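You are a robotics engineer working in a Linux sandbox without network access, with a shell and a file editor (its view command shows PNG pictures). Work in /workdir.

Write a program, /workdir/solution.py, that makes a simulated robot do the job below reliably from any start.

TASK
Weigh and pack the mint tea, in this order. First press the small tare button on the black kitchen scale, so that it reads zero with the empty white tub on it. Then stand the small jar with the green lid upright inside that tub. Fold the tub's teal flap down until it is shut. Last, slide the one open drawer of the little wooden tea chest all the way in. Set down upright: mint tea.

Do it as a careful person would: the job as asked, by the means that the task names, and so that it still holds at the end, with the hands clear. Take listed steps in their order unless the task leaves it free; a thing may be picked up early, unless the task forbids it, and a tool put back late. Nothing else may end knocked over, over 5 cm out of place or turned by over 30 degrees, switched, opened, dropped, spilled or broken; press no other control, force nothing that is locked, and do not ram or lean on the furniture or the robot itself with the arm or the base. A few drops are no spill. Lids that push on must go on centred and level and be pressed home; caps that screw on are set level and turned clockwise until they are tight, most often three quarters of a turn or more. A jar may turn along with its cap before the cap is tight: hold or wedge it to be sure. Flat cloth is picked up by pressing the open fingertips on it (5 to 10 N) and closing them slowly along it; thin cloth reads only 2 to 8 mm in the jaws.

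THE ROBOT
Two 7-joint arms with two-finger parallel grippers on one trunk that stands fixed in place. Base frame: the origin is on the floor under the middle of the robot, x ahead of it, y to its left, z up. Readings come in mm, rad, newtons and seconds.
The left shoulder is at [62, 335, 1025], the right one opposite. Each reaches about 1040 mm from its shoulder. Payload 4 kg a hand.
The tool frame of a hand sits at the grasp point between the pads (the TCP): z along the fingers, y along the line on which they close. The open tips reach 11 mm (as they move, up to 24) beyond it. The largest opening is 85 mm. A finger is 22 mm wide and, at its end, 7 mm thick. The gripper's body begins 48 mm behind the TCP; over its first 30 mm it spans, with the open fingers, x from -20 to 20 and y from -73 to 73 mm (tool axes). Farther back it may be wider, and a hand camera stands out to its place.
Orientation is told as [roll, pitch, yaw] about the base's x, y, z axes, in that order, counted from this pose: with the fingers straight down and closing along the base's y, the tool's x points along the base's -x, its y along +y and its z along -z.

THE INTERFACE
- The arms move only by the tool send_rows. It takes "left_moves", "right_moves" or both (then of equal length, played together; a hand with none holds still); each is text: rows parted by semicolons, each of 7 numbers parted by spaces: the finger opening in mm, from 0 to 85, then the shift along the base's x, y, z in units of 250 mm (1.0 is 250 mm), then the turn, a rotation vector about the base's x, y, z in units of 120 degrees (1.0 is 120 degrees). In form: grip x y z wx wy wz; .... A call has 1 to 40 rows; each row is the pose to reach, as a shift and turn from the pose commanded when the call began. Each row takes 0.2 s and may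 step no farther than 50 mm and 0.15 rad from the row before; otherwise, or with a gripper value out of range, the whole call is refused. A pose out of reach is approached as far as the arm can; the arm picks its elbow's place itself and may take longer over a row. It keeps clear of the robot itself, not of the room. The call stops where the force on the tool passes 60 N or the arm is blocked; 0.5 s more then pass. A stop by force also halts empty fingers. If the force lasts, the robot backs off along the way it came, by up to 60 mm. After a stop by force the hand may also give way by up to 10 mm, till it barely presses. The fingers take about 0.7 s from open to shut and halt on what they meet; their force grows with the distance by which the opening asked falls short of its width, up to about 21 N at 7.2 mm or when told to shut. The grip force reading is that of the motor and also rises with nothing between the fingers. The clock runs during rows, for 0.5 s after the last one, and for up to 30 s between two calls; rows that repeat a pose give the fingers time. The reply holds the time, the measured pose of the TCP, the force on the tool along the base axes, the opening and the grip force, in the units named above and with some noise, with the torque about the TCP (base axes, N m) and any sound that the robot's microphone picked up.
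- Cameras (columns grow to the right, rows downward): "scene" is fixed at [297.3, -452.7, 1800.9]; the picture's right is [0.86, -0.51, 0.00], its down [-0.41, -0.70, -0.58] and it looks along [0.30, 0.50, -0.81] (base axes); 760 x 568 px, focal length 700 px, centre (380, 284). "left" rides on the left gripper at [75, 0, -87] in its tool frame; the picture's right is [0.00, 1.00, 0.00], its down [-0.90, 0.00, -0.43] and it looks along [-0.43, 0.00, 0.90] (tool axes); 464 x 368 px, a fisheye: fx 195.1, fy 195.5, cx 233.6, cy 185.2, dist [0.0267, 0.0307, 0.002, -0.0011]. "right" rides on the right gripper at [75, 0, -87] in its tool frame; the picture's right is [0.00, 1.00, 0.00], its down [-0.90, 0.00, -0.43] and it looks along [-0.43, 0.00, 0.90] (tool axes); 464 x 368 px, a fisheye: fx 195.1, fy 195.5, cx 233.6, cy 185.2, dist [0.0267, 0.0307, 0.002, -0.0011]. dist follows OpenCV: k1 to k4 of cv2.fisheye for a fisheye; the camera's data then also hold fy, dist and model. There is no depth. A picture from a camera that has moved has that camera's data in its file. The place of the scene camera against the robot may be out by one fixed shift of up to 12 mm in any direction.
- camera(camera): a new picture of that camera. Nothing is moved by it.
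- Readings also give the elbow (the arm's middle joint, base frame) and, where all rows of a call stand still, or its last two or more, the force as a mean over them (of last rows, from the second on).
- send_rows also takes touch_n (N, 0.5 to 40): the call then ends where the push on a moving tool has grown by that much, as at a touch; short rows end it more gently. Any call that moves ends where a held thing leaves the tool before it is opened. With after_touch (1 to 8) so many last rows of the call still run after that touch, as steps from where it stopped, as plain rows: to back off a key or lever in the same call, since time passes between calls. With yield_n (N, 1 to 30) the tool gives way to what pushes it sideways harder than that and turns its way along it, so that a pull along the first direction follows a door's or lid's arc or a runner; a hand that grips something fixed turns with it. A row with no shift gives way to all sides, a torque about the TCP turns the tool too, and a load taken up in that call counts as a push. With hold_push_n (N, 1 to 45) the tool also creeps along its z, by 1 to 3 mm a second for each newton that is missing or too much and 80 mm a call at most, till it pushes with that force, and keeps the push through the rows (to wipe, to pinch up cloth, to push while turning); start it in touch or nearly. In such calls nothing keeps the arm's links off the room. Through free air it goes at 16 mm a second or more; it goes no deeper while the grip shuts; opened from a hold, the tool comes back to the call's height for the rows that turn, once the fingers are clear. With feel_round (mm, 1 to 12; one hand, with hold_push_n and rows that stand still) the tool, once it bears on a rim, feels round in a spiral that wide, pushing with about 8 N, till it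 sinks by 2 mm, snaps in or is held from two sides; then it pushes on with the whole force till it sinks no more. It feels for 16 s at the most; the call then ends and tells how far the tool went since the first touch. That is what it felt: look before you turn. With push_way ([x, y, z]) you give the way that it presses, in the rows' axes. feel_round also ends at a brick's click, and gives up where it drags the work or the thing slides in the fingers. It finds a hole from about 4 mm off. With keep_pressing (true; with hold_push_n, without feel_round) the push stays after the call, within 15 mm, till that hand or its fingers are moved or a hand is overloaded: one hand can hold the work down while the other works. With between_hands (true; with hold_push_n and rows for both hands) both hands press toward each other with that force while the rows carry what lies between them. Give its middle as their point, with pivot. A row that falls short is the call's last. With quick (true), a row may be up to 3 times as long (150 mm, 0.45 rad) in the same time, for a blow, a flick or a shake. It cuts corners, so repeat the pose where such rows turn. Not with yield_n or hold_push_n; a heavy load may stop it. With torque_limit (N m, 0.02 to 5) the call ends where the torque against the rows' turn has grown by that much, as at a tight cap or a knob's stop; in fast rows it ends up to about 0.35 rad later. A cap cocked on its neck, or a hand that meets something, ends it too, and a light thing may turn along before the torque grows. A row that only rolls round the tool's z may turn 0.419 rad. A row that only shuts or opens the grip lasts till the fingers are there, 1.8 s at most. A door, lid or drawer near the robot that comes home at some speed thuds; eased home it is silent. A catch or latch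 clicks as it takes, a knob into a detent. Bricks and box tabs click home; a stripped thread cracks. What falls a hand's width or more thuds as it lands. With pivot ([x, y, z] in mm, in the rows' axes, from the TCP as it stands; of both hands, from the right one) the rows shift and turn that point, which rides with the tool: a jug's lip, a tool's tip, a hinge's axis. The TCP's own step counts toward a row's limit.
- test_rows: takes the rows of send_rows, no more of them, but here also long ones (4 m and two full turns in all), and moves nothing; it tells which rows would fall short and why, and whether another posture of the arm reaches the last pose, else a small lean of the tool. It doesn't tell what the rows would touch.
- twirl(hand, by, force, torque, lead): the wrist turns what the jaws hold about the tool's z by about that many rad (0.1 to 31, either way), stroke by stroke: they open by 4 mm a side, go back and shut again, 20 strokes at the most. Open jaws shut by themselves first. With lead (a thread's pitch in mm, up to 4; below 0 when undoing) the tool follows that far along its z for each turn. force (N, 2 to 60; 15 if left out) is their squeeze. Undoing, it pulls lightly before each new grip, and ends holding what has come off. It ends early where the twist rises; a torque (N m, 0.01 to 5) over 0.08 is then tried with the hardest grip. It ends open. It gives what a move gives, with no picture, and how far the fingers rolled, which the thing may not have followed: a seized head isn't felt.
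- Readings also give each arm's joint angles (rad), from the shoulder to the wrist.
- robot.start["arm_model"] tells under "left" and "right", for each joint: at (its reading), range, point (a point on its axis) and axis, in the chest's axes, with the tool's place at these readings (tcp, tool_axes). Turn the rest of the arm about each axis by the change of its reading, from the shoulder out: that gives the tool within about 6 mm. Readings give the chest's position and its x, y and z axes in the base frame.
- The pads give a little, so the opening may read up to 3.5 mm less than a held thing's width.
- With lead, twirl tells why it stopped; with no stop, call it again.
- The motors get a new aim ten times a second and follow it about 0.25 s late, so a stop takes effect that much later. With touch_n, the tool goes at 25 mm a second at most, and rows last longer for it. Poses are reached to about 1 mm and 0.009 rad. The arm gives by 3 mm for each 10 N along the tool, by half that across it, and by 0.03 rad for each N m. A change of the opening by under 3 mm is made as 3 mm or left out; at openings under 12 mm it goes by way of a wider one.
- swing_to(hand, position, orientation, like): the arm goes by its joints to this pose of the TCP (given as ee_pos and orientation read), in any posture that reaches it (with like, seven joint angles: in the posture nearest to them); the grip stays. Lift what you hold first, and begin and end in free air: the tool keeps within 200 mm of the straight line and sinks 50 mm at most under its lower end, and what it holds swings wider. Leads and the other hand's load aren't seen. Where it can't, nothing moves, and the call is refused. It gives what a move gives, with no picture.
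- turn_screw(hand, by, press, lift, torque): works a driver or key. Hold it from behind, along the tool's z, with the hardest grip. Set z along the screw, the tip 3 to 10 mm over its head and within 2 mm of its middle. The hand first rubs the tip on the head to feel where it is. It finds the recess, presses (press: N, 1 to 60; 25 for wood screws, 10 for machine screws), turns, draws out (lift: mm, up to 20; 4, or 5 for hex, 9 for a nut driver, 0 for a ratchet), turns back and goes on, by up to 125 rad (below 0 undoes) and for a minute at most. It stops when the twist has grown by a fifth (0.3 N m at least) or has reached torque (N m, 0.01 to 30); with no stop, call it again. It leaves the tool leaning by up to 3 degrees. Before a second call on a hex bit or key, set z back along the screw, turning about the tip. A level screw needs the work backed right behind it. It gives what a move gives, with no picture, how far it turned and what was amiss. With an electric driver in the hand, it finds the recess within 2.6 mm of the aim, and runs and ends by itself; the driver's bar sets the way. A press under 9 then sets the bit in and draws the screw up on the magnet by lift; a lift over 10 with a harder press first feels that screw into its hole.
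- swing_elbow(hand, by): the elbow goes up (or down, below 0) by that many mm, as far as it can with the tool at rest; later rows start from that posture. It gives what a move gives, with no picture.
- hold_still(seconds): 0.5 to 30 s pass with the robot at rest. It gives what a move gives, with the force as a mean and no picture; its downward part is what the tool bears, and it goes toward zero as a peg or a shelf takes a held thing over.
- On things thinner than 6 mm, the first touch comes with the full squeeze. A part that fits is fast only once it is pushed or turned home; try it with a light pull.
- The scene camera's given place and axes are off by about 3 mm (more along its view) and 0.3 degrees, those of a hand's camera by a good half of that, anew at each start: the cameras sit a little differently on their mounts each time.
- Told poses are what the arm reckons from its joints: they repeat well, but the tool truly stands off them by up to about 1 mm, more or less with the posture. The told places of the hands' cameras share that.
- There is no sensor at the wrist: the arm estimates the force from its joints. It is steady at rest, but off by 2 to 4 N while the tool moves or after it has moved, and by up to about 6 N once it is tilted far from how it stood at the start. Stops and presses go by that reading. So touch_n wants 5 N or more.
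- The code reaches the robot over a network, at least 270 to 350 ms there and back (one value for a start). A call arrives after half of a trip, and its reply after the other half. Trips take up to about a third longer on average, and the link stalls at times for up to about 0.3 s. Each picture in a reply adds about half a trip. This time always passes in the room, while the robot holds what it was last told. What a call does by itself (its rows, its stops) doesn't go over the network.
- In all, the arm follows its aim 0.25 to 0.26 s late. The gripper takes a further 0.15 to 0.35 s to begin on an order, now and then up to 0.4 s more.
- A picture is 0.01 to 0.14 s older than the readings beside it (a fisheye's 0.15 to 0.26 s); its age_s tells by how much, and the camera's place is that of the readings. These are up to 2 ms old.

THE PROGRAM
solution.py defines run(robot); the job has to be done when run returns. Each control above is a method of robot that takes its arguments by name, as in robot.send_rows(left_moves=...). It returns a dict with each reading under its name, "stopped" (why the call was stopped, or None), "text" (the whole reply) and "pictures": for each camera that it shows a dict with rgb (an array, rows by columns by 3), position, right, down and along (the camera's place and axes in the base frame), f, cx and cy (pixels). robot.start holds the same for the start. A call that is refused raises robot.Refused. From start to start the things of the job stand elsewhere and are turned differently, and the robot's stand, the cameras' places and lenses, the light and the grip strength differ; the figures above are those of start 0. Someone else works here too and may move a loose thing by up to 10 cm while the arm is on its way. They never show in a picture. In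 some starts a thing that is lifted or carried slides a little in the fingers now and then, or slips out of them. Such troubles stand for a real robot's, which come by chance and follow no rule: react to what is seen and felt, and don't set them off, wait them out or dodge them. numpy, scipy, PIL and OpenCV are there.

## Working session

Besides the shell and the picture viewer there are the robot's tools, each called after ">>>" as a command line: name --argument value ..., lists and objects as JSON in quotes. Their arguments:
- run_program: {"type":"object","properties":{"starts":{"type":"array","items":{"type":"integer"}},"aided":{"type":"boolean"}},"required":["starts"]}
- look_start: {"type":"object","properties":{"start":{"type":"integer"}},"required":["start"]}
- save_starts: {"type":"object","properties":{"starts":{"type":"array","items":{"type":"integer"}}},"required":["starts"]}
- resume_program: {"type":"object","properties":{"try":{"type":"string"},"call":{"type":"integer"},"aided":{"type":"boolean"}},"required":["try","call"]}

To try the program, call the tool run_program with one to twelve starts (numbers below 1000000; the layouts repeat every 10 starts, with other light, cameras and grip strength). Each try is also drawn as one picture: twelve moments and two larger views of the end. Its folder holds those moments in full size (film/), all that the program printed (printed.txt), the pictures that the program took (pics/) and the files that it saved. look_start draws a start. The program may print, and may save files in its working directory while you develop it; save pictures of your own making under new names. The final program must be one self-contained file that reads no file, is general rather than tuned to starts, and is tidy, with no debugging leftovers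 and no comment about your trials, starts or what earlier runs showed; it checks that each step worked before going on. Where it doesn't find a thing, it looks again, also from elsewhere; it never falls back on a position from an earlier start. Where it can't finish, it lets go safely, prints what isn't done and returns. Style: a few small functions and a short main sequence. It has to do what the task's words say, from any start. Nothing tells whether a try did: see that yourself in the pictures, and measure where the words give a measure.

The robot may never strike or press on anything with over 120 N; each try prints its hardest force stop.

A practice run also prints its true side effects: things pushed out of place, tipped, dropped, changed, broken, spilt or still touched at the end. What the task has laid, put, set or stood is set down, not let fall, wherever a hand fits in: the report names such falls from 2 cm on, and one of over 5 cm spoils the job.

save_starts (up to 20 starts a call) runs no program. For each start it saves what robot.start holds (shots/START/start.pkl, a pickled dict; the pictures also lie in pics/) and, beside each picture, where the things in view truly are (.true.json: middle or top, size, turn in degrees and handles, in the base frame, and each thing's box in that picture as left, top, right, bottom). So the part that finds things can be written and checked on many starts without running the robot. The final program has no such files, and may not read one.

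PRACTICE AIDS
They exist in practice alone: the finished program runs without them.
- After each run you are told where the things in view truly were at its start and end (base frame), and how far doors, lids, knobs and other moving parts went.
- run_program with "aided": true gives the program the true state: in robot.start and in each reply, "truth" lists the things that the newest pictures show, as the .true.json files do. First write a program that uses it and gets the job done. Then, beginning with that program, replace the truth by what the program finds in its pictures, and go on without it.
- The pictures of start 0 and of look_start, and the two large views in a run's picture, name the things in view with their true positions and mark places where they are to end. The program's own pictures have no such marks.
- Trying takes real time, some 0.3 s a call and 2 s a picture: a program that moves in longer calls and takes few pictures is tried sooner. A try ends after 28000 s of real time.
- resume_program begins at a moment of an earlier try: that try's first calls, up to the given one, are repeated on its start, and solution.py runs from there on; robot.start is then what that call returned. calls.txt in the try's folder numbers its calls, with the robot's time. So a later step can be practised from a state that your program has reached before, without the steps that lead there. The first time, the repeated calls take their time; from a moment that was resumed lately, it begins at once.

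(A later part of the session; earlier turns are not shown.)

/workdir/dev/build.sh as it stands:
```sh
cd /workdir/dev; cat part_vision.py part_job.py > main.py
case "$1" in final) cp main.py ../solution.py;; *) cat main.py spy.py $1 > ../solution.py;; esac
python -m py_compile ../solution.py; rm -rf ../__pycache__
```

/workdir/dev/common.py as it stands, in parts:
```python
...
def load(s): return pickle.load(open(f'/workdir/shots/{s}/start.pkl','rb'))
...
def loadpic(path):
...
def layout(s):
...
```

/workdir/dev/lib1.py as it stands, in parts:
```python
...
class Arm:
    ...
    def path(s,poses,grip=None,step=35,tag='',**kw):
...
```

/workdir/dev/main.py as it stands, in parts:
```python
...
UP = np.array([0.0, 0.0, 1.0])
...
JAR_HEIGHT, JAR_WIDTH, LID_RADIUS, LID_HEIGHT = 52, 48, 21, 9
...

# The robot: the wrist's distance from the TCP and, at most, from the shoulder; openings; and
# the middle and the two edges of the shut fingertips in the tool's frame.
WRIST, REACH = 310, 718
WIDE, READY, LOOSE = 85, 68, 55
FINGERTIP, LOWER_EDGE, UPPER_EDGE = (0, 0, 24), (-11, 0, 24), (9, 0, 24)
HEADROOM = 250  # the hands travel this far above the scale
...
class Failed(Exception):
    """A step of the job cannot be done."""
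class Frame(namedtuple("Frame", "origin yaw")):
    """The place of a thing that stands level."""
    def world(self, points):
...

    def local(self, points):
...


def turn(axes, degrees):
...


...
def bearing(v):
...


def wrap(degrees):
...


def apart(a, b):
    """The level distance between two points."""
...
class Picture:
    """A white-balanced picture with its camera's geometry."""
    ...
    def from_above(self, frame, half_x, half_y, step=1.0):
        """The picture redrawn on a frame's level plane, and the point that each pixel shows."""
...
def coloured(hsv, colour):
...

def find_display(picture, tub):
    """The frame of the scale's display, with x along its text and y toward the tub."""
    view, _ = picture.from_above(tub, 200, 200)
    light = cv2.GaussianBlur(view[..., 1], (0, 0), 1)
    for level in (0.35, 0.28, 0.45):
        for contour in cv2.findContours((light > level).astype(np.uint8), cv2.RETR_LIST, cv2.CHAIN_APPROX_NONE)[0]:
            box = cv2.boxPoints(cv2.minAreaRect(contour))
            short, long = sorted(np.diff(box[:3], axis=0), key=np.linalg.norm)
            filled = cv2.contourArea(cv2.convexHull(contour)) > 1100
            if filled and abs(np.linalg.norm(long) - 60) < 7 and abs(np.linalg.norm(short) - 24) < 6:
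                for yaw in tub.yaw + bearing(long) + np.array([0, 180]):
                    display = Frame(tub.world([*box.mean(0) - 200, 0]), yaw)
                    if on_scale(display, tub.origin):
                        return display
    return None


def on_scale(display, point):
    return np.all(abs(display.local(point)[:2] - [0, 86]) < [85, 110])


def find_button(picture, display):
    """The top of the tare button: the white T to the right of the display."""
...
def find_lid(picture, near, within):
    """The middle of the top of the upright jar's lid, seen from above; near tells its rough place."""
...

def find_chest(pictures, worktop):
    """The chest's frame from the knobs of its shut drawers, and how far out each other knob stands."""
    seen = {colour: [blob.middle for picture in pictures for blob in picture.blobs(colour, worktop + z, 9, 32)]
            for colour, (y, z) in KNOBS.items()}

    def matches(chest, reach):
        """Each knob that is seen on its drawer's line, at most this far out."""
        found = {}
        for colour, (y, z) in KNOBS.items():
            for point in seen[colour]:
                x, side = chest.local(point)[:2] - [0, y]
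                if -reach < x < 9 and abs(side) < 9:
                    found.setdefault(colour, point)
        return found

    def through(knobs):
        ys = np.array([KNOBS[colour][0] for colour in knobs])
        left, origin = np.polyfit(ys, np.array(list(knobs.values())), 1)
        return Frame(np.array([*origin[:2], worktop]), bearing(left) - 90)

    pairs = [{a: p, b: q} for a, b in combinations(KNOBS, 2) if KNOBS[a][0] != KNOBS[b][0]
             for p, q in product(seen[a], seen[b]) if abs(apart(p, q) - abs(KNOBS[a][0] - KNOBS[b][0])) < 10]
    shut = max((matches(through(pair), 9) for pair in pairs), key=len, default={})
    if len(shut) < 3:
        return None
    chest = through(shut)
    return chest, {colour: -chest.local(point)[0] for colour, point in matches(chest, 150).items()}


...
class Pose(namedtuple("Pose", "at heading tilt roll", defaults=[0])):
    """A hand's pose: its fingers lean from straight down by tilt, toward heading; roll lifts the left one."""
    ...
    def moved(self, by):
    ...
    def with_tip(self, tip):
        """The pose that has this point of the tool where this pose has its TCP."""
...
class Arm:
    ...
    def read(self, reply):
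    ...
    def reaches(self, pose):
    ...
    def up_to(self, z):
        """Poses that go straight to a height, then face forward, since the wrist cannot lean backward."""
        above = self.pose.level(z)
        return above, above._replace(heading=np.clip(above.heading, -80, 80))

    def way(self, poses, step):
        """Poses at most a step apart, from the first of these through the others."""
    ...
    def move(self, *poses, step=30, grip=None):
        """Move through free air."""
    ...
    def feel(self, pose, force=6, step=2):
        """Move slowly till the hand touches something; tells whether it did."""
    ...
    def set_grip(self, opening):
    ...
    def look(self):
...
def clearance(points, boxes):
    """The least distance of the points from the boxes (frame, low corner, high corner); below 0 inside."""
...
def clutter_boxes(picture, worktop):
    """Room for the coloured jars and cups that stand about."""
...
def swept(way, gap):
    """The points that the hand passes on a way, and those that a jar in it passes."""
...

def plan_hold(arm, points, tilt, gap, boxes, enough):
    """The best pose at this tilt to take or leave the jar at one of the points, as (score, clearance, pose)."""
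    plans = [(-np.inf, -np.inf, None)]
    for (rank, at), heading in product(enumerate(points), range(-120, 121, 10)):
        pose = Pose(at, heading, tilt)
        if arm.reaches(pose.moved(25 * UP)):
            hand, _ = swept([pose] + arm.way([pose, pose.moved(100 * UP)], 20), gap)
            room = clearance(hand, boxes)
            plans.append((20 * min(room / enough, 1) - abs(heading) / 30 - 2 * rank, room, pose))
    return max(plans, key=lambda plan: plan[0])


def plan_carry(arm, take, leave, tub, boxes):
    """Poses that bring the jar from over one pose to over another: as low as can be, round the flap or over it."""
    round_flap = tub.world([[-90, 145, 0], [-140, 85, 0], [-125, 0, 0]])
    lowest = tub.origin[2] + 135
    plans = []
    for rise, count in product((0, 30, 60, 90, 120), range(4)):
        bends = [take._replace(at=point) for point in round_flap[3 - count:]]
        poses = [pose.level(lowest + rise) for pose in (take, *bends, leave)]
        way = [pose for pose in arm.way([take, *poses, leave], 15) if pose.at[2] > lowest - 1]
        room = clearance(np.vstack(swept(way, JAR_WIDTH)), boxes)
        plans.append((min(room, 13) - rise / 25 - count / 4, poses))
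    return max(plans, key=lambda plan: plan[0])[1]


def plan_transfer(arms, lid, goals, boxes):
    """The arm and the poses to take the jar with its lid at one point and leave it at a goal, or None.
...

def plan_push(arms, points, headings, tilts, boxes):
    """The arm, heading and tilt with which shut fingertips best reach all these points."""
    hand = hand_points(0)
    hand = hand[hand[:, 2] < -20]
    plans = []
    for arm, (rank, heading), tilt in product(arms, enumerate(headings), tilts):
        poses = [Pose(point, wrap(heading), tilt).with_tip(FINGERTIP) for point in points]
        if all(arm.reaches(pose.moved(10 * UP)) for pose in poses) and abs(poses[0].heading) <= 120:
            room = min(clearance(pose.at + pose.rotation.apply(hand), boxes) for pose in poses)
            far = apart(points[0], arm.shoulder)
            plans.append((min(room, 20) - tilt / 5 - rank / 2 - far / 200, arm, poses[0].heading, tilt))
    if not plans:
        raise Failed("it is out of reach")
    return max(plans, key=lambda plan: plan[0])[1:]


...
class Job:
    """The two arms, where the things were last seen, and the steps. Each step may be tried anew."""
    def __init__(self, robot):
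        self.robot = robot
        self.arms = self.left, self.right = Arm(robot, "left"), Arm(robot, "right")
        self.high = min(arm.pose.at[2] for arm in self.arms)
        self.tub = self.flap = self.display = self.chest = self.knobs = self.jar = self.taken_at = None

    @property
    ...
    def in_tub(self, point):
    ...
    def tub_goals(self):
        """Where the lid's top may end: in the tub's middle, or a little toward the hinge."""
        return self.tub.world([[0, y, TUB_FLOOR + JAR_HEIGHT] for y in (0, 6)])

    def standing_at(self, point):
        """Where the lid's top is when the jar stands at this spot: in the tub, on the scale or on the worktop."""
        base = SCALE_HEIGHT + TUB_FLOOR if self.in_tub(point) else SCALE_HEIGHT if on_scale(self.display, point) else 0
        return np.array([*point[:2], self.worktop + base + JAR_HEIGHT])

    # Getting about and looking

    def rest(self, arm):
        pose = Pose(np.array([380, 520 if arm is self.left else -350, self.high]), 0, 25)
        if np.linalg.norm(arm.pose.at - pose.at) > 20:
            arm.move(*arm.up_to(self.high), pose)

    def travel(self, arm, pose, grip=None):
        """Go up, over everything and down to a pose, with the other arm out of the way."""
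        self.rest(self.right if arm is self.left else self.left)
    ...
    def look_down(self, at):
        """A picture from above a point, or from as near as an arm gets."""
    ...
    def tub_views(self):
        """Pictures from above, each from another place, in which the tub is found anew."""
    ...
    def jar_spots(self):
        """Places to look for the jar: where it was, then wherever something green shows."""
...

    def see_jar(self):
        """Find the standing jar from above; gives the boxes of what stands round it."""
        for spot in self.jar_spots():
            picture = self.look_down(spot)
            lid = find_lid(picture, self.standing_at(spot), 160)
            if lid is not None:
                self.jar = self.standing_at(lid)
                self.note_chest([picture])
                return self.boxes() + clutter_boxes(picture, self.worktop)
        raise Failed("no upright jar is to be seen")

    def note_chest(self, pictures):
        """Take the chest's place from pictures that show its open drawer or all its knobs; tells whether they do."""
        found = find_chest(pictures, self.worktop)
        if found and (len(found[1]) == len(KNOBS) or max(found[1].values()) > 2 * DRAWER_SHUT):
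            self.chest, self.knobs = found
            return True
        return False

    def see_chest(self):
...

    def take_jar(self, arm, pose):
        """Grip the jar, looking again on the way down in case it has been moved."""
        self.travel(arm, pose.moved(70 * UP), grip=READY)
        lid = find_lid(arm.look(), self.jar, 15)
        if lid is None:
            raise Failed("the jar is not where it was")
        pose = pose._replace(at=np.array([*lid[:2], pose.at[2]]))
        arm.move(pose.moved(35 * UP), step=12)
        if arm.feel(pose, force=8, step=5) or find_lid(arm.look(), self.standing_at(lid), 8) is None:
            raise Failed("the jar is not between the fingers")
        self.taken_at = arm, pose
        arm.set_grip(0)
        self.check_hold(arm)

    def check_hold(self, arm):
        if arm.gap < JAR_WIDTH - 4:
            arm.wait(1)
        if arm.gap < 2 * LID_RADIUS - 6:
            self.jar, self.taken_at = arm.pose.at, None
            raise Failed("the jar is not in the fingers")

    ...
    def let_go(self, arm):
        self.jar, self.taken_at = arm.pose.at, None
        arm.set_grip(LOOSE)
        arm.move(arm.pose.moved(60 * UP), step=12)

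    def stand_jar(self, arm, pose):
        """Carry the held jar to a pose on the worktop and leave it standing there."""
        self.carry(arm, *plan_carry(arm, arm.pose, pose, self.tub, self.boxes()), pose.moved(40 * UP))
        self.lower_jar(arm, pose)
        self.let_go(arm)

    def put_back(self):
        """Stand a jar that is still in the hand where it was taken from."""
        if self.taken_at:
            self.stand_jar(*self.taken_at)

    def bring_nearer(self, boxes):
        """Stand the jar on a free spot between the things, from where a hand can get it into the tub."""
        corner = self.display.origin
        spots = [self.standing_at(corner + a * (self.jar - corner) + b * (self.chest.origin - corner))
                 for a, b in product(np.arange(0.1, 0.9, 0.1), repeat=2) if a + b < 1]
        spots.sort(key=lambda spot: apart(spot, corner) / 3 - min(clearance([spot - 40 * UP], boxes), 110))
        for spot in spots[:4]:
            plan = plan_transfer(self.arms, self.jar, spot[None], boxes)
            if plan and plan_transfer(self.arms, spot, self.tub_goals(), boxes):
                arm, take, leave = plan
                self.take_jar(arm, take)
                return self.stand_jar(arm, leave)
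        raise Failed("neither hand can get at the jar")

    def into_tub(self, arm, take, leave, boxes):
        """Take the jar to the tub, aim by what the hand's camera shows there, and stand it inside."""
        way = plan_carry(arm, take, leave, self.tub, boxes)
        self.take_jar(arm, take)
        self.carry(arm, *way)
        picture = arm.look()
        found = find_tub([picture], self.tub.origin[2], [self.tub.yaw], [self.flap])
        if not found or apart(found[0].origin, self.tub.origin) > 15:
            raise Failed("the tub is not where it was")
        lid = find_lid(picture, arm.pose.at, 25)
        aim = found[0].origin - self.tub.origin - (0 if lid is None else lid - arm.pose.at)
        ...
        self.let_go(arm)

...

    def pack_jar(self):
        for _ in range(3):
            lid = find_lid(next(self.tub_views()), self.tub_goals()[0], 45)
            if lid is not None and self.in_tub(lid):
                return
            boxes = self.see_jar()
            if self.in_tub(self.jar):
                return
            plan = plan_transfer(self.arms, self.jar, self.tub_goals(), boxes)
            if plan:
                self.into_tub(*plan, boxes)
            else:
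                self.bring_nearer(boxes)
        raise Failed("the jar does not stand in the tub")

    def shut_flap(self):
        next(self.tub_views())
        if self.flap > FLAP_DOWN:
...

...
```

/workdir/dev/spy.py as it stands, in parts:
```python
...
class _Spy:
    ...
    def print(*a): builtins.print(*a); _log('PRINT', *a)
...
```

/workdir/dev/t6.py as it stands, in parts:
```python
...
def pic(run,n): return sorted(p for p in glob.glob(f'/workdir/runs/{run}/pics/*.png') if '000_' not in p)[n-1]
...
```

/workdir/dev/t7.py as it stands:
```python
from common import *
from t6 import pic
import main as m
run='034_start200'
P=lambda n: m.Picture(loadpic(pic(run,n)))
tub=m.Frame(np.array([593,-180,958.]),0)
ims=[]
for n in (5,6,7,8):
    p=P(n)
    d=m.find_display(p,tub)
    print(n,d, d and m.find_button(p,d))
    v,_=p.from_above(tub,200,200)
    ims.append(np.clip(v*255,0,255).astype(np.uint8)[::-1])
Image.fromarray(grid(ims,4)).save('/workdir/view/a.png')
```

View /workdir/view/a.png

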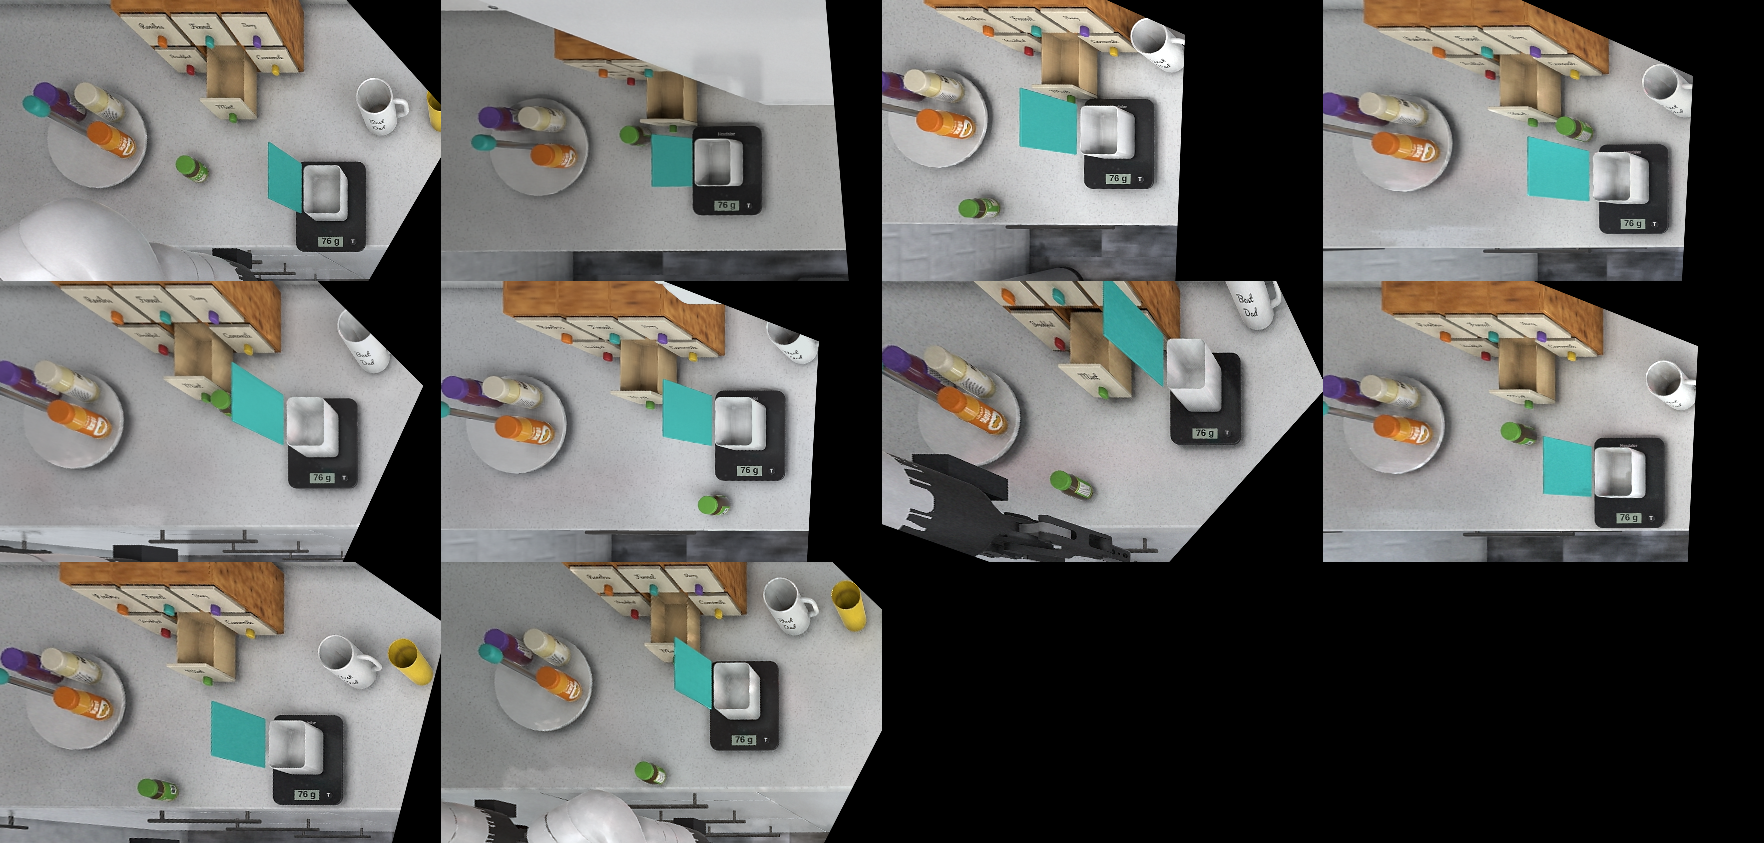

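```bash
cd /workdir/dev; mkdir -p old; cp part_vision.py old/part_vision_034.py; cp part_job.py old/part_job_034.py
python - <<'E'
import re
v=open('part_vision.py').read()
old=v[v.index('def find_display'):v.index('def on_scale')]
new='''def find_display(picture, tub):
    """The frame of the scale's display, with x along its text and y toward the tub."""
    view, _ = picture.from_above(tub, 200, 200)
    light = cv2.GaussianBlur(view[..., 1], (0, 0), 1)
    found = []
    for level in (0.35, 0.28, 0.45):
        for contour in cv2.findContours((light > level).astype(np.uint8), cv2.RETR_LIST, cv2.CHAIN_APPROX_NONE)[0]:
            box = cv2.boxPoints(cv2.minAreaRect(contour))
            short, long = sorted(np.diff(box[:3], axis=0), key=np.linalg.norm)
            filled = cv2.contourArea(cv2.convexHull(contour)) > 1100
            if filled and abs(np.linalg.norm(long) - 60) < 7 and abs(np.linalg.norm(short) - 24) < 6:
                found += [Frame(tub.world([*box.mean(0) - 200, 0]), tub.yaw + bearing(long) + half) for half in (0, 180)]
    return next((display for display in found if on_scale(display, tub.origin) and stands_out(picture, display)), None)


def stands_out(picture, display):
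    """Whether a display is much lighter than what lies round it."""
    light = picture.from_above(display, 40, 22)[0][..., 1]
    return np.median(light[12:-12, 12:-12]) > 1.5 * np.median([light[:, :5], light[:, -5:]])


'''
v=v.replace(old,new)
new2='''def find_fallen(picture, near, within):
    """The frame of the jar on its side, with x toward its lid, seen from above; near tells its rough middle.

    The lid shows as a green band between the bare neck and the ground; the label tells the two sides apart.
    """
    view, points = picture.from_above(Frame(near + 17 * UP, 0), within + 40, within + 40, 1.5)
    red, green, blue = np.moveaxis(view, -1, 0)
    green = np.clip(5 * (green - np.maximum(red, 1.4 * blue)) / (green + 0.1), 0, 1)
    grid = (points[:55, :55] - points[27, 27]).reshape(-1, 3)
    best = []
    for yaw in range(0, 360, 3):
        x, y, _ = Frame(0, yaw).local(grid).T.reshape(3, 55, 55)

        def share(start, end, right, left):
            zone = np.clip(np.minimum.reduce([x - start, end - x, y - right, left - y]) / 1.5 + 0.5, 0, 1)
            return cv2.matchTemplate(green, np.float32(zone / zone.sum()), cv2.TM_CCORR)

        lid = np.minimum(share(18, 26, -19, 0), share(18, 26, 0, 19))
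        bare = share(11, 16, -16, 16) + share(28, 34, -22, 22) + share(16, 28, 23, 29) + share(16, 28, -29, -23)
        score = lid - bare / 2 + np.minimum(share(-24, 9, -25, 25), 0.3)
        row, column = np.unravel_index(score.argmax(), score.shape)
        best.append((score.max(), yaw, row + 27, column + 27))
    score, yaw, row, column = max(best)
    return Frame(points[row, column] - 17 * UP, yaw), score


def find_chest'''
v=v.replace('def find_chest',new2,1)
open('part_vision.py','w').write(v)
E
bash build.sh; python t7.py
cat > t8.py <<'E'
from common import *
from t6 import pic
import main as m, time
ims=[]
for run,n,c in (('017_start104',13,[757,-36,964]),('016_start1',13,[668,55,964]),('016_start2',13,[736,44,986]),('016_start9',13,[570,-59,964]),('016_start9',17,[570,-59,964]),('017_start104',17,[757,-36,964]),('034_start205',13,[572,-8,964]),('034_start205',14,[572,-8,964])):
    p=m.Picture(loadpic(pic(run,n))); t=time.time()
    f,s=m.find_fallen(p,np.array(c,float)+[20,30,0],160); print(run,n,(f.origin-c).round(1),f.yaw,round(s,2),round(time.time()-t,1))
    v,_=p.from_above(m.Frame(f.origin+17*m.UP,f.yaw),45,45,.3)
    v=np.clip(v*300,0,255).astype(np.uint8).copy()
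    for a,b,w in ((17,26,21),(-26,10,24)): cv2.rectangle(v,(int((a+45)/.3),int((45-w)/.3)),(int((b+45)/.3),int((45+w)/.3)),(255,0,0),1)
    ims.append(v)
Image.fromarray(grid(ims,4)).save('/workdir/view/a.png')
E
python t8.py
```

```text
5 Frame(origin=array([ 489., -179.,  958.]), yaw=np.float32(270.0)) [ 489.5 -233.5  961. ]
6 Frame(origin=array([ 406.5, -100.5,  958. ]), yaw=np.float32(270.0)) [ 412.5 -146.   961. ]
7 Frame(origin=array([ 489.5, -179. ,  958. ]), yaw=np.float32(270.0)) [ 489.5 -233.   961. ]
8 Frame(origin=array([ 488.5, -179.5,  958. ]), yaw=np.float32(270.0)) [ 489.5 -233.5  961. ]
017_start104 13 [1.5 2.5 0. ] 303 1.02 0.8
016_start1 13 [-1.5 -2.   0. ] 342 1.03 0.8
016_start2 13 [ 1.5 -0.5  0. ] 15 0.92 0.8
016_start9 13 [0. 1. 0.] 177 0.67 0.8
016_start9 17 [0. 1. 0.] 174 0.71 0.8
017_start104 17 [3. 4. 0.] 303 0.97 0.8
034_start205 13 [ 1.5 -3.5  0. ] 60 0.94 0.8
034_start205 14 [ 1.5 -6.5  0. ] 141 0.69 0.8
```

View /workdir/view/a.png

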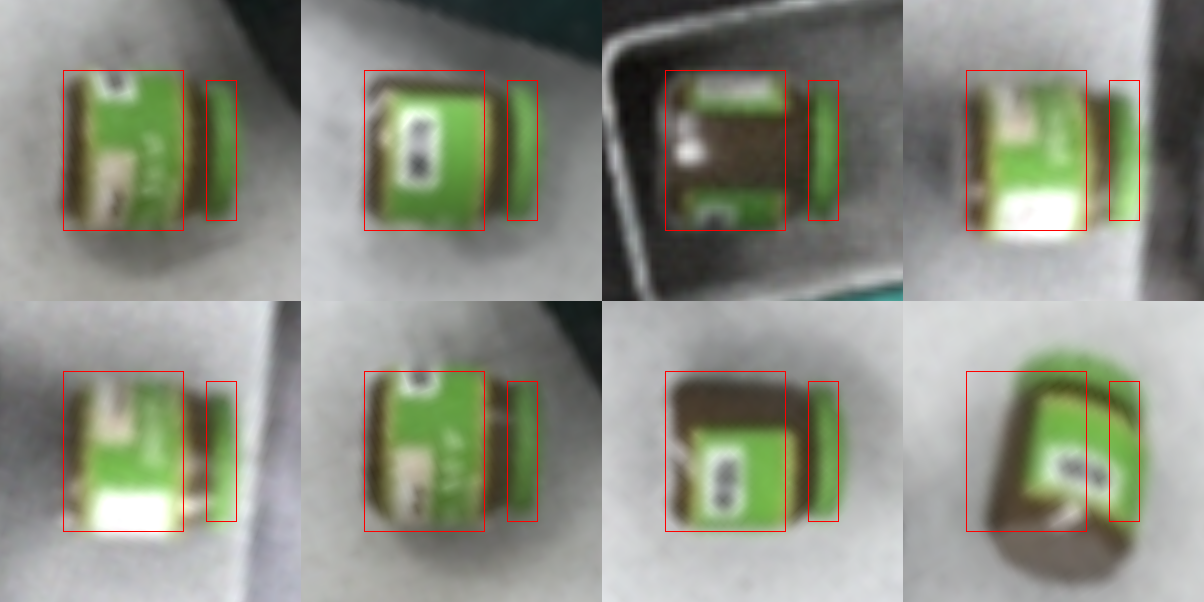

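```bash
cd /workdir/dev; python - <<'E'
v=open('part_vision.py').read()
old=v[v.index('def stands_out'):v.index('def on_scale')]
new='''def stands_out(picture, display):
    """Whether a display is much lighter than what lies on each side of it."""
    light = picture.from_above(display, 39, 21)[0][..., 1]
    sides = light[:4], light[-4:], light[:, :4], light[:, -4:]
    return np.percentile(light[11:-11, 11:-11], 75) > 1.5 * max(map(np.median, sides))


'''
open('part_vision.py','w').write(v.replace(old,new))
E
bash build.sh; python t7.py
cat > t9.py <<'E'
# display contrast on all pictures from above in all runs
from common import *
import main as M, re, sys
from multiprocessing import Pool
def one(d):
    s=int(d.split('start')[-1]); L=layout(s); out=[]
    if not os.path.exists(d+'/log.txt'): return out
    pics=sorted(p for p in glob.glob(d+'/pics/*.png') if '000_' not in p)
    for l in open(d+'/log.txt'):
        m=re.match(r'\d+ PIC (\d+) (\w+) (\S+)',l)
        if m and m.group(3) in ('tare','look_down<tub_views<tare','look_down<tub_views<<genexpr><tare','look_down<tub_views<pack_jar') and int(m.group(1))<=len(pics):
            p=M.Picture(loadpic(pics[int(m.group(1))-1])); tub=M.Frame(L['tub'],0)
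            true=M.Frame(L['button']+[0,55,-3],-90)
            light=p.from_above(true,39,21)[0][...,1]; sides=light[:4],light[-4:],light[:,:4],light[:,-4:]
            ratio=np.percentile(light[11:-11,11:-11],75)/max(map(np.median,sides))
            D=M.find_display(p,tub)
            out.append((os.path.basename(d),m.group(1),m.group(3)[-12:],round(float(ratio),2),None if D is None else round(M.apart(D.origin,true.origin),1)))
    return out
if __name__=='__main__':
    ds=[d for r in ('015','016','017','034') for d in sorted(glob.glob(f'/workdir/runs/{r}_start*'))]
    R=sum(Pool(4).map(one,ds),[]); print(len(R),'min ratio',sorted(r[3] for r in R)[:10])
    print([r for r in R if r[4] is None or r[4]>5])
E
nproc; python t9.py
```

```text
5 Frame(origin=array([ 489., -179.,  958.]), yaw=np.float32(270.0)) [ 489.5 -233.5  961. ]
6 Frame(origin=array([ 488.5, -178.5,  958. ]), yaw=np.float32(270.0)) [ 489.  -233.5  961. ]
7 Frame(origin=array([ 489.5, -179. ,  958. ]), yaw=np.float32(270.0)) [ 489.5 -233.   961. ]
8 Frame(origin=array([ 488.5, -179.5,  958. ]), yaw=np.float32(270.0)) [ 489.5 -233.5  961. ]
2
255 min ratio [0.84, 1.02, 1.11, 1.44, 1.5, 1.55, 1.66, 1.66, 1.67, 1.73]
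[('016_start15', '12', 'ews<pack_jar', 0.84, None), ('016_start17', '15', 'ews<pack_jar', 1.11, None), ('016_start26', '12', 'ews<pack_jar', 1.02, None), ('034_start203', '13', 'ews<pack_jar', 1.78, np.float64(5.1))]
```

```bash
cd /workdir/dev; python - <<'E'
v=open('part_vision.py').read()
old=v[v.index('    return next((display for display in found'):v.index('def on_scale')]
new='''    found = [display for display in found if on_scale(display, tub.origin)]
    return max(found, key=lambda display: contrast(picture, display), default=None)


def contrast(picture, display):
    """How many times lighter a display is than the lightest of the strips along its sides."""
    light = picture.from_above(display, 39, 21)[0][..., 1]
    sides = light[:4], light[-4:], light[:, :4], light[:, -4:]
    return np.percentile(light[11:-11, 11:-11], 75) / (max(map(np.median, sides)) + 0.01)


'''
open('part_vision.py','w').write(v.replace(old,new))
E
bash build.sh; python t7.py; echo "    print(np.percentile([r[4] for r in R if r[4] is not None],[50,90,99]))" >> t9.py; python t9.py
```

```text
5 Frame(origin=array([ 489.5, -179. ,  958. ]), yaw=np.float32(270.0)) [ 489.5 -233.5  961. ]
6 Frame(origin=array([ 488.5, -178.5,  958. ]), yaw=np.float32(270.0)) [ 489.  -233.5  961. ]
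7 Frame(origin=array([ 489.5, -179. ,  958. ]), yaw=np.float32(270.0)) [ 489.5 -233.   961. ]
8 Frame(origin=array([ 489., -179.,  958.]), yaw=np.float32(270.0)) [ 489.5 -233.5  961. ]
255 min ratio [0.84, 1.02, 1.11, 1.44, 1.5, 1.55, 1.66, 1.66, 1.67, 1.73]
[('016_start15', '12', 'ews<pack_jar', 0.84, None), ('016_start17', '15', 'ews<pack_jar', 1.11, None), ('016_start26', '12', 'ews<pack_jar', 1.02, None)]
[1.6   3.2   4.249]
```

```bash
cd /workdir/dev; cat > t10.py <<'E'
from common import *
from t6 import pic
import main as M, re, sys
from main import *
from multiprocessing import Pool
def scores(picture, near, within):
    view, points = picture.from_above(Frame(near + 17 * UP, 0), within + 40, within + 40, 1.5)
    red, green, blue = np.moveaxis(view, -1, 0)
    G=[np.clip(5 * (green - np.maximum(red, 1.4 * blue)) / (green + 0.1), 0, 1),
       np.clip(6 * (green - np.maximum(red, blue)) / (green + 0.1), 0, 1)*(red>blue*.95),
       coloured(cv2.cvtColor(view,cv2.COLOR_RGB2HSV),'green').astype(np.float32)]
    grid = (points[:55, :55] - points[27, 27]).reshape(-1, 3)
    out=np.full((3,3),-9.)
    for k,green in enumerate(G):
      for yaw in range(0, 360, 6):
        x, y, _ = Frame(0, yaw).local(grid).T.reshape(3, 55, 55)
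        def share(start, end, right, left):
            zone = np.clip(np.minimum.reduce([x - start, end - x, y - right, left - y]) / 1.5 + 0.5, 0, 1)
            return cv2.matchTemplate(np.float32(green), np.float32(zone / zone.sum()), cv2.TM_CCORR)
        lid = np.minimum(share(18, 26, -19, 0), share(18, 26, 0, 19))
        bare = np.array([share(11, 16, -16, 16), share(28, 34, -22, 22), share(16, 28, 23, 29), share(16, 28, -29, -23)])
        body=np.minimum(share(-24, 9, -25, 25), 0.3)
        out[k]=np.maximum(out[k],[(lid-bare.sum(0)/2+body).max(),(lid-bare.sum(0)+body).max(),(lid-bare.max(0)+body).max()])
    return out.ravel()
def neg(a):
    p=M.Picture(loadpic(a)); return scores(p,np.array([*p.eye[:2],964]),200)
if __name__=='__main__':
    np.set_printoptions(precision=2,suppress=True,linewidth=150)
    for run,n,c in (('017_start104',13,[757,-36,964]),('016_start1',13,[668,55,964]),('016_start2',13,[736,44,986]),('016_start9',13,[570,-59,964]),('016_start9',17,[570,-59,964]),('017_start104',17,[757,-36,964]),('034_start205',13,[572,-8,964])):
        print(run,scores(M.Picture(loadpic(pic(run,n))),np.array(c,float),30))
    N=[]
    for d in sorted(glob.glob('/workdir/runs/034_start*')+glob.glob('/workdir/runs/017_start*')):
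        if d.endswith(('205','104')): continue
        pics=sorted(p for p in glob.glob(d+'/pics/*.png') if '000_' not in p)
        for l in open(d+'/log.txt'):
            m=re.match(r'\d+ PIC (\d+) (\w+) (\S+)',l)
            if m and ('see_jar' in m.group(3) or 'take_jar' in m.group(3) or m.group(3)=='look_down<survey'): N.append(pics[int(m.group(1))-1])
    R=np.array(Pool(2).map(neg,N)); print(len(N)); print(np.sort(R,0)[::-1][:6])
E
time python t10.py
```

```text
017_start104 [1.03 1.02 1.02 1.1  0.98 1.13 1.17 1.17 1.17]
016_start1 [1.02 0.98 0.98 1.09 0.94 1.14 1.14 1.14 1.14]
016_start2 [0.91 0.91 0.91 1.12 1.01 1.13 1.05 1.04 1.04]
016_start9 [0.67 0.66 0.66 1.13 1.08 1.12 0.88 0.88 0.88]
016_start9 [0.7  0.7  0.7  1.12 1.1  1.13 0.87 0.87 0.87]
017_start104 [0.96 0.96 0.96 1.1  0.98 1.13 1.16 1.16 1.16]
034_start205 [0.93 0.92 0.92 1.16 1.09 1.15 1.08 1.08 1.08]
99
[[0.77 0.62 0.68 0.79 0.54 0.7  0.81 0.66 0.71]
 [0.72 0.61 0.68 0.78 0.52 0.69 0.76 0.6  0.71]
 [0.71 0.61 0.65 0.77 0.51 0.67 0.73 0.6  0.66]
 [0.71 0.6  0.64 0.69 0.5  0.66 0.72 0.59 0.66]
 [0.69 0.6  0.64 0.68 0.5  0.63 0.71 0.59 0.65]
 [0.69 0.6  0.63 0.66 0.49 0.62 0.7  0.56 0.64]]
real	1m9.331s
user	2m7.049s
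sys	0m0.493s
```

```bash
cd /workdir/dev; python - <<'E'
v=open('part_vision.py').read()
old=v[v.index('def find_fallen'):v.index('def find_chest')]
new='''def find_fallen(picture, near, within):
    """The frame of the jar on its side, with x toward its lid, seen from above; near tells its rough middle.

    The lid shows as a green band with nothing green round it; the label tells on which side the body lies.
    """
    step, edge = 1.5, 27
    view, points = picture.from_above(Frame(near + 17 * UP, 0), within + 42, within + 42, step)
    red, green, blue = np.moveaxis(view, -1, 0)
    green = np.clip(6 * (green - np.maximum(red, blue)) / (green + 0.1), 0, 1) * (red > 0.95 * blue)
    window = points[:2 * edge + 1, :2 * edge + 1] - points[edge, edge]

    def match(yaw):
        x, y, _ = np.moveaxis(window @ turn("z", yaw).as_matrix(), -1, 0)

        def share(start, end, right, left):
            zone = np.clip(np.minimum.reduce([x - start, end - x, y - right, left - y]) / step + 0.5, 0, 1)
            return cv2.matchTemplate(green, np.float32(zone / zone.sum()), cv2.TM_CCORR)

        lid = np.minimum(share(18, 26, -19, 0), share(18, 26, 0, 19))
        bare = share(11, 16, -16, 16) + share(28, 34, -22, 22) + share(16, 28, 23, 29) + share(16, 28, -29, -23)
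        score = lid - bare + np.minimum(share(-24, 9, -25, 25), 0.3)
        return score.max(), yaw, np.unravel_index(score.argmax(), score.shape)

    score, yaw, (row, column) = max(map(match, range(0, 360, 3)))
    return Frame(points[row + edge, column + edge] - 17 * UP, yaw) if score > 0.7 else None


'''
v=v.replace(old,new)
v=v.replace('''# The robot: the wrist's distance from the TCP and, at most, from the shoulder; openings; and
# the middle and the two edges of the shut fingertips in the tool's frame.''','''# The robot: the wrist's distance from the TCP and, at most, from the shoulder; openings; and, in
# the tool's frame, the middle of the pads and the middle and the two edges of the shut fingertips.''')
v=v.replace('FINGERTIP, LOWER_EDGE, UPPER_EDGE = (0, 0, 24)','PADS, FINGERTIP, LOWER_EDGE, UPPER_EDGE = (0, 0, 10), (0, 0, 24)')
open('part_vision.py','w').write(v)

j=open('part_job.py').read()
def rep(a,b):
    global j
    assert j.count(a)==1,a
    j=j.replace(a,b)
rep('''        return above, above._replace(heading=np.clip(above.heading, -80, 80))''',
'''        return above, above._replace(heading=np.clip(above.heading, -80, 80), tilt=max(above.tilt, 0))''')
old=j[j.index('def plan_hold'):j.index('def plan_carry')]
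rep(old,'''def room_at(arm, pose, gap, boxes):
    """The hand's clearance on its way down to a pose; none at all where the arm does not get."""
    lean = wrap(pose.heading + 180 * (pose.tilt < 0))
    if max(abs(pose.heading), abs(lean)) > 120 or not arm.reaches(pose.moved(25 * UP)):
        return -np.inf
    return clearance(swept([pose] + arm.way([pose, pose.moved(100 * UP)], 20), gap)[0], boxes)


def plan_hold(arm, points, tilt, gap, boxes, enough):
    """The best pose at this tilt to take or leave the jar at one of the points, as (score, clearance, pose)."""
    plans = []
    for (rank, at), heading in product(enumerate(points), range(-120, 121, 10)):
        pose = Pose(at, heading, tilt)
        room = room_at(arm, pose, gap, boxes)
        plans.append((20 * min(room / enough, 1) - np.sign(tilt) * abs(heading) / 30 - 2 * rank, room, pose))
    return max(plans, key=lambda plan: plan[0])


''')
rep('''def plan_push(''','''def fallen_hold(jar, side, tilt, rise=0):
    """A pose that grips the fallen jar, rise above its axis, with a heading that many degrees from its lid."""
    return Pose(jar.origin + rise * UP, wrap(jar.yaw + side), tilt).with_tip(PADS)


def righting_holds(arms, jar, boxes):
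    """The grips (clearance, arm, pose) that lean in over the fallen jar's lid, so that a quarter turn rights it."""
    holds = [(arm, fallen_hold(jar, 180, tilt)) for arm, tilt in product(arms, (50, 55, 45))]
    holds = [(min(room_at(arm, pose, READY, boxes), 20), arm, pose) for arm, pose in holds]
    return sorted((hold for hold in holds if hold[0] > 5), key=lambda hold: -hold[0])


def plan_righting(arms, jar, spots, boxes):
    """The arm and the poses to take the fallen jar and stand it on one of the spots, or None."""
    for _, arm, take in righting_holds(arms, jar, boxes):
        _, room, leave = plan_hold(arm, spots + (JAR_HEIGHT / 2 + 8) * UP, take.tilt - 90, LOOSE, boxes, 20)
        if room > 8:
            return arm, take, leave
    return None


def plan_turning(arms, jar, spots, boxes):
    """The arm and the poses to take the fallen jar and lay it on one of the spots, ready for righting, or None."""
    beds = [Frame(spot + JAR_WIDTH / 2 * UP, yaw) for spot, yaw in product(spots, range(105, 256, 25))]
    beds = [(holds[0][0] - abs(bed.yaw - 180) / 15, bed) for bed in beds if (holds := righting_holds(arms, bed, boxes))]
    grips = product(arms, product((0, 180, 90, 270), range(0, 60, 10), (0, 5, 10)))
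    grips = [(room_at(arm, fallen_hold(jar, *grip), READY, boxes), arm, grip) for arm, grip in grips]
    for room, arm, grip in sorted(grips, key=lambda entry: entry[2][2] / 2 - min(entry[0], 12)):
        for _, bed in sorted(beds, key=lambda entry: -entry[0]) if room > 0 else []:
            if room_at(arm, fallen_hold(bed, *grip), READY, boxes) > 8:
                return arm, fallen_hold(jar, *grip), fallen_hold(bed, *grip)
    return None


def plan_push(''')
rep('''        self.tub = self.flap = self.display = self.chest = self.knobs = self.jar = self.taken_at = None
''','''        self.tub = self.flap = self.display = self.chest = self.knobs = None
        self.jar = self.fallen = self.taken_at = None
        self.front = np.inf  # the least x at which the worktop has been seen to bear something
''')
rep('''    # Getting about and looking
''','''    def lying_at(self, point):
        """Where the jar's middle is when it lies at this spot."""
        return self.standing_at(point) - (JAR_HEIGHT - JAR_WIDTH / 2) * UP

    def free_spots(self, boxes):
        """The best few spots on the worktop in front of the chest: with room round them, and near the scale."""
        front = min(self.front, self.display.origin[0]) + 20
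        grid = self.chest.world(list(product(range(-400, -100, 40), range(-120, 121, 40), [0])))
        spots = sorted(grid[grid[:, 0] > front], key=lambda spot: apart(spot, self.display.origin) / 3
                       - min(clearance([spot + 12 * UP], boxes), 110))
        return np.array(spots[:5])

    # Getting about and looking
''')
old=j[j.index('    def see_jar'):j.index('    def note_chest')]
rep(old,'''    def see_jar(self):
        """Find the jar from above, standing or fallen; gives the boxes of what stands round it."""
        for spot in self.jar_spots():
            picture = self.look_down(spot)
            lid = find_lid(picture, self.standing_at(spot), 160)
            self.fallen = lid is None and find_fallen(picture, self.lying_at(spot), 160)
            if self.fallen:  # it may still be rolling, and is only known for sure from straight above
                spot = self.fallen.origin
                picture = self.look_down(spot)
                lid = find_lid(picture, self.standing_at(spot), 60)
                self.fallen = lid is None and find_fallen(picture, self.lying_at(spot), 60)
            if self.fallen or lid is not None:
                self.jar = self.fallen.origin if self.fallen else self.standing_at(lid)
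                self.front = min(self.front, self.jar[0])
                self.note_chest([picture])
                return self.boxes() + clutter_boxes(picture, self.worktop)
        raise Failed("the jar is not to be seen")

''')
old=j[j.index('    def take_jar'):j.index('    def check_hold')]
rep(old,'''    def aim_at_jar(self, arm, pose, within):
        """Look at the jar again, and shift a pose that was to grip it by as much as it is off."""
        picture = arm.look()
        if self.fallen and (seen := find_fallen(picture, self.fallen.origin, within)):
            turned = wrap(seen.yaw - self.fallen.yaw)
            if abs(turned) < 20:
                pose = Pose(seen.world(self.fallen.local(pose.at)), pose.heading + turned, pose.tilt)
                self.jar, self.fallen = seen.origin, seen
                return pose
        elif not self.fallen and (lid := find_lid(picture, self.jar, within)) is not None:
            self.jar = self.standing_at(lid)
            return pose._replace(at=np.array([*lid[:2], pose.at[2]]))
        raise Failed("the jar is not where it was")

    def take_jar(self, arm, pose):
        """Grip the jar, looking again on the way down in case it has been moved."""
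        self.travel(arm, pose.moved(70 * UP), grip=READY)
        pose = self.aim_at_jar(arm, pose, 15)
        arm.move(pose.moved(35 * UP), step=12)
        if arm.feel(pose, force=8, step=5):
            raise Failed("the fingers met something on their way down")
        self.aim_at_jar(arm, pose, 8)
        self.taken_at = arm, pose
        arm.set_grip(0)
        self.check_hold(arm)

''')
rep('''        arm.set_grip(LOOSE)
''','''        arm.set_grip(max(LOOSE, arm.gap + 8))
''')
rep('''    def stand_jar(self, arm, pose):
        """Carry the held jar to a pose on the worktop and leave it standing there."""''','''    def set_down(self, arm, pose):
        """Carry the held jar to a pose on the worktop and leave it there."""''')
rep('''        """Stand a jar that is still in the hand where it was taken from."""
        if self.taken_at:
            self.stand_jar(*self.taken_at)''','''        """Set a jar that is still in the hand down where it was taken from."""
        if self.taken_at:
            self.set_down(*self.taken_at)''')
old=j[j.index('    def bring_nearer'):j.index('    def into_tub')]
rep(old,'''    def shift_jar(self, arm, take, leave):
        self.take_jar(arm, take)
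        self.set_down(arm, leave)

    def right_jar(self, boxes):
        """Stand the fallen jar up or, if it lies badly for that, first lay it with its lid toward the robot."""
        spots = self.free_spots(boxes)
        plan = plan_righting(self.arms, self.fallen, spots, boxes) or plan_turning(self.arms, self.fallen, spots, boxes)
        if not plan:
            raise Failed("neither hand can get at the fallen jar")
        self.shift_jar(*plan)

    def bring_nearer(self, boxes):
        """Stand the jar on a free spot from where a hand can get it into the tub."""
        for spot in map(self.standing_at, self.free_spots(boxes)):
            plan = plan_transfer(self.arms, self.jar, spot[None], boxes)
            if plan and plan_transfer(self.arms, spot, self.tub_goals(), boxes):
                return self.shift_jar(*plan)
        raise Failed("neither hand can get at the jar")

''')
old=j[j.index('    def pack_jar'):j.index('    def shut_flap')]
rep(old,'''    def pack_jar(self):
        for _ in range(6):
            lid = find_lid(next(self.tub_views()), self.tub_goals()[0], 45)
            if lid is not None and self.in_tub(lid):
                return
            boxes = self.see_jar()
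            if self.fallen:
                self.right_jar(boxes)
            elif self.in_tub(self.jar):
                return
            elif plan := plan_transfer(self.arms, self.jar, self.tub_goals(), boxes):
                self.into_tub(*plan, boxes)
            else:
                self.bring_nearer(boxes)
        raise Failed("the jar does not stand in the tub")

''')
open('part_job.py','w').write(j)
E
bash build.sh; python --version
cat > t11.py <<'E'
# offline coverage of righting plans
from common import *
from main import *
import sys,time
from multiprocessing import Pool
class R:
    def __init__(s,st): s.start=load(st)
def job_for(s):
    J=Job(R(s)); L=layout(s); J.tub=Frame(L['tub'],0); J.display=Frame(L['button']+[0,55,-3],-90)
    J.chest=Frame(L['knob']*[1,1,0]+[OUT,0,940],0); J.knobs={'green':OUT-0.,'red':0}; J.front=L['jar'][0]; return J,L
OUT=115
def one(s):
    J,L=job_for(s); rng=np.random.default_rng(s); B=J.boxes(); res=[]; spots=J.free_spots(B)
    while len(res)<16:
        f=rng.random(); c=J.lying_at(L['jar']*(1-f)+L['tub']*f+rng.normal(0,40,3)); jar=Frame(c,rng.uniform(0,360))
        body=jar.world([[x,24*np.cos(a),24*np.sin(a)] for x in (-26,0,20) for a in np.arange(0,6.28,.4)])
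        if clearance(body,B)<-0.5: continue
        t=time.time()
        p=plan_righting(J.arms,jar,spots,B); k='R'
        if not p: p=plan_turning(J.arms,jar,spots,B); k='T' if p else '-'
        res.append(k+('i' if J.in_tub(c) else 's' if on_scale(J.display,c) else ''))
        if not p: print('   ',s,(c-L['tub']).round(),round(jar.yaw))
    return s,' '.join(res),round(time.time()-t,1),spots[:,:2].round().tolist()
if __name__=='__main__':
    for r in Pool(2).map(one,range(10)): print(*r)
E
grep -n "OUT\|chest" /dev/null; python - <<'E'
from common import *
import main as m
from t6 import pic
p=[m.Picture(loadpic(pic('034_start200',n))) for n in (1,2,4)]
print(m.find_chest(p,940))
E
```

```text
Python 3.13.15
(Frame(origin=array([892.10877764,  51.38606487, 940.        ]), yaw=np.float64(0.1329142182849239)), {'teal': np.float64(-0.5044742972992109), 'purple': np.float64(-0.23455059351140037), 'red': np.float64(0.2522371486490076), 'green': np.float64(112.07547801412389), 'yellow': np.float64(0.4867877421604962)})
```

```bash
cd /workdir/dev; sed -i 's/^OUT=115/OUT=112/' t11.py; time python t11.py
```

```text
    0 [58. 67. 24.] 337
    0 [-33. 113.   6.] 262
    1 [54. 81. 24.] 299
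    1 [56. 77. 24.] 94
    1 [89. 28. 24.] 161
    1 [-17.  39.  24.] 180
    1 [ 56. 177.   6.] 356
    1 [-36.  -4.  27.] 220
    6 [-17.   7.  27.] 115
    7 [ 14. -18.  27.] 267
    7 [16. 74. 24.] 218
    7 [-8. -1. 27.] 69
    2 [90. 20. 24.] 71
    2 [-11.  -9.  27.] 182
    3 [62. 70. 24.] 266
    3 [129.  44.   6.] 255
    3 [82. 53. 24.] 19
    3 [83. 13. 24.] 45
    3 [92. 31. 24.] 137
    3 [85. 78. 24.] 81
    3 [92. 62. 24.] 241
    3 [19. 41. 24.] 194
    3 [156. 158.   6.] 85
    4 [-3. 79. 24.] 219
    4 [70. 34. 24.] 354
    4 [-7. 80. 24.] 179
    4 [35. 75. 24.] 81
    4 [101. 136.   6.] 86
    4 [35. 84. 24.] 212
    5 [-15.   8.  27.] 356
    5 [-67.  44.  24.] 123
    5 [-50.  38.  24.] 2
    9 [ 16. -16.  27.] 32
    9 [36. 81. 24.] 180
0 T -s Ti R R T R R T Ts T R T R R - 0.5 [[532.0, 10.0], [572.0, 10.0], [532.0, 50.0], [612.0, 10.0], [572.0, 50.0]]
1 T R T T -s -s T T -s T -s R T - R -i 0.4 [[652.0, 130.0], [692.0, 130.0], [652.0, 170.0], [692.0, 170.0], [652.0, 90.0]]
2 R T R R R R T -s R R -i Ts R R R R 0.1 [[662.0, 230.0], [622.0, 230.0], [662.0, 270.0], [622.0, 270.0], [702.0, 230.0]]
3 T -s - T -s -s -s T T T T -s -s -s - T 0.4 [[572.0, 60.0], [612.0, 60.0], [572.0, 100.0], [652.0, 60.0], [612.0, 100.0]]
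4 -s T -s T -s -s R R - T R T T -s R T 0.4 [[652.0, 20.0], [692.0, 20.0], [652.0, 60.0], [652.0, 100.0], [652.0, -20.0]]
5 Ts Ts Ts T Ts R Rs Rs -i T Ti -s -s T Rs Rs 0.1 [[572.0, 60.0], [612.0, 60.0], [652.0, 60.0], [612.0, 100.0], [652.0, 100.0]]
6 T T T T -i T T T R R R T T Rs R T 0.4 [[652.0, 10.0], [612.0, 10.0], [652.0, 50.0], [612.0, -30.0], [612.0, 50.0]]
7 R T R -i -s T T -i Ti T T T Ti T R T 0.4 [[532.0, 60.0], [572.0, 60.0], [612.0, 60.0], [532.0, 100.0], [572.0, 100.0]]
8 T R R R R T T Ts R R T R T T T T 0.5 [[572.0, 60.0], [612.0, 60.0], [572.0, 100.0], [612.0, 100.0], [652.0, 60.0]]
9 T -i T R T T T R T R T T -s R T T 0.4 [[662.0, 90.0], [622.0, 90.0], [702.0, 90.0], [582.0, 90.0], [662.0, 130.0]]
real	0m31.096s
user	0m52.651s
sys	0m0.091s
```

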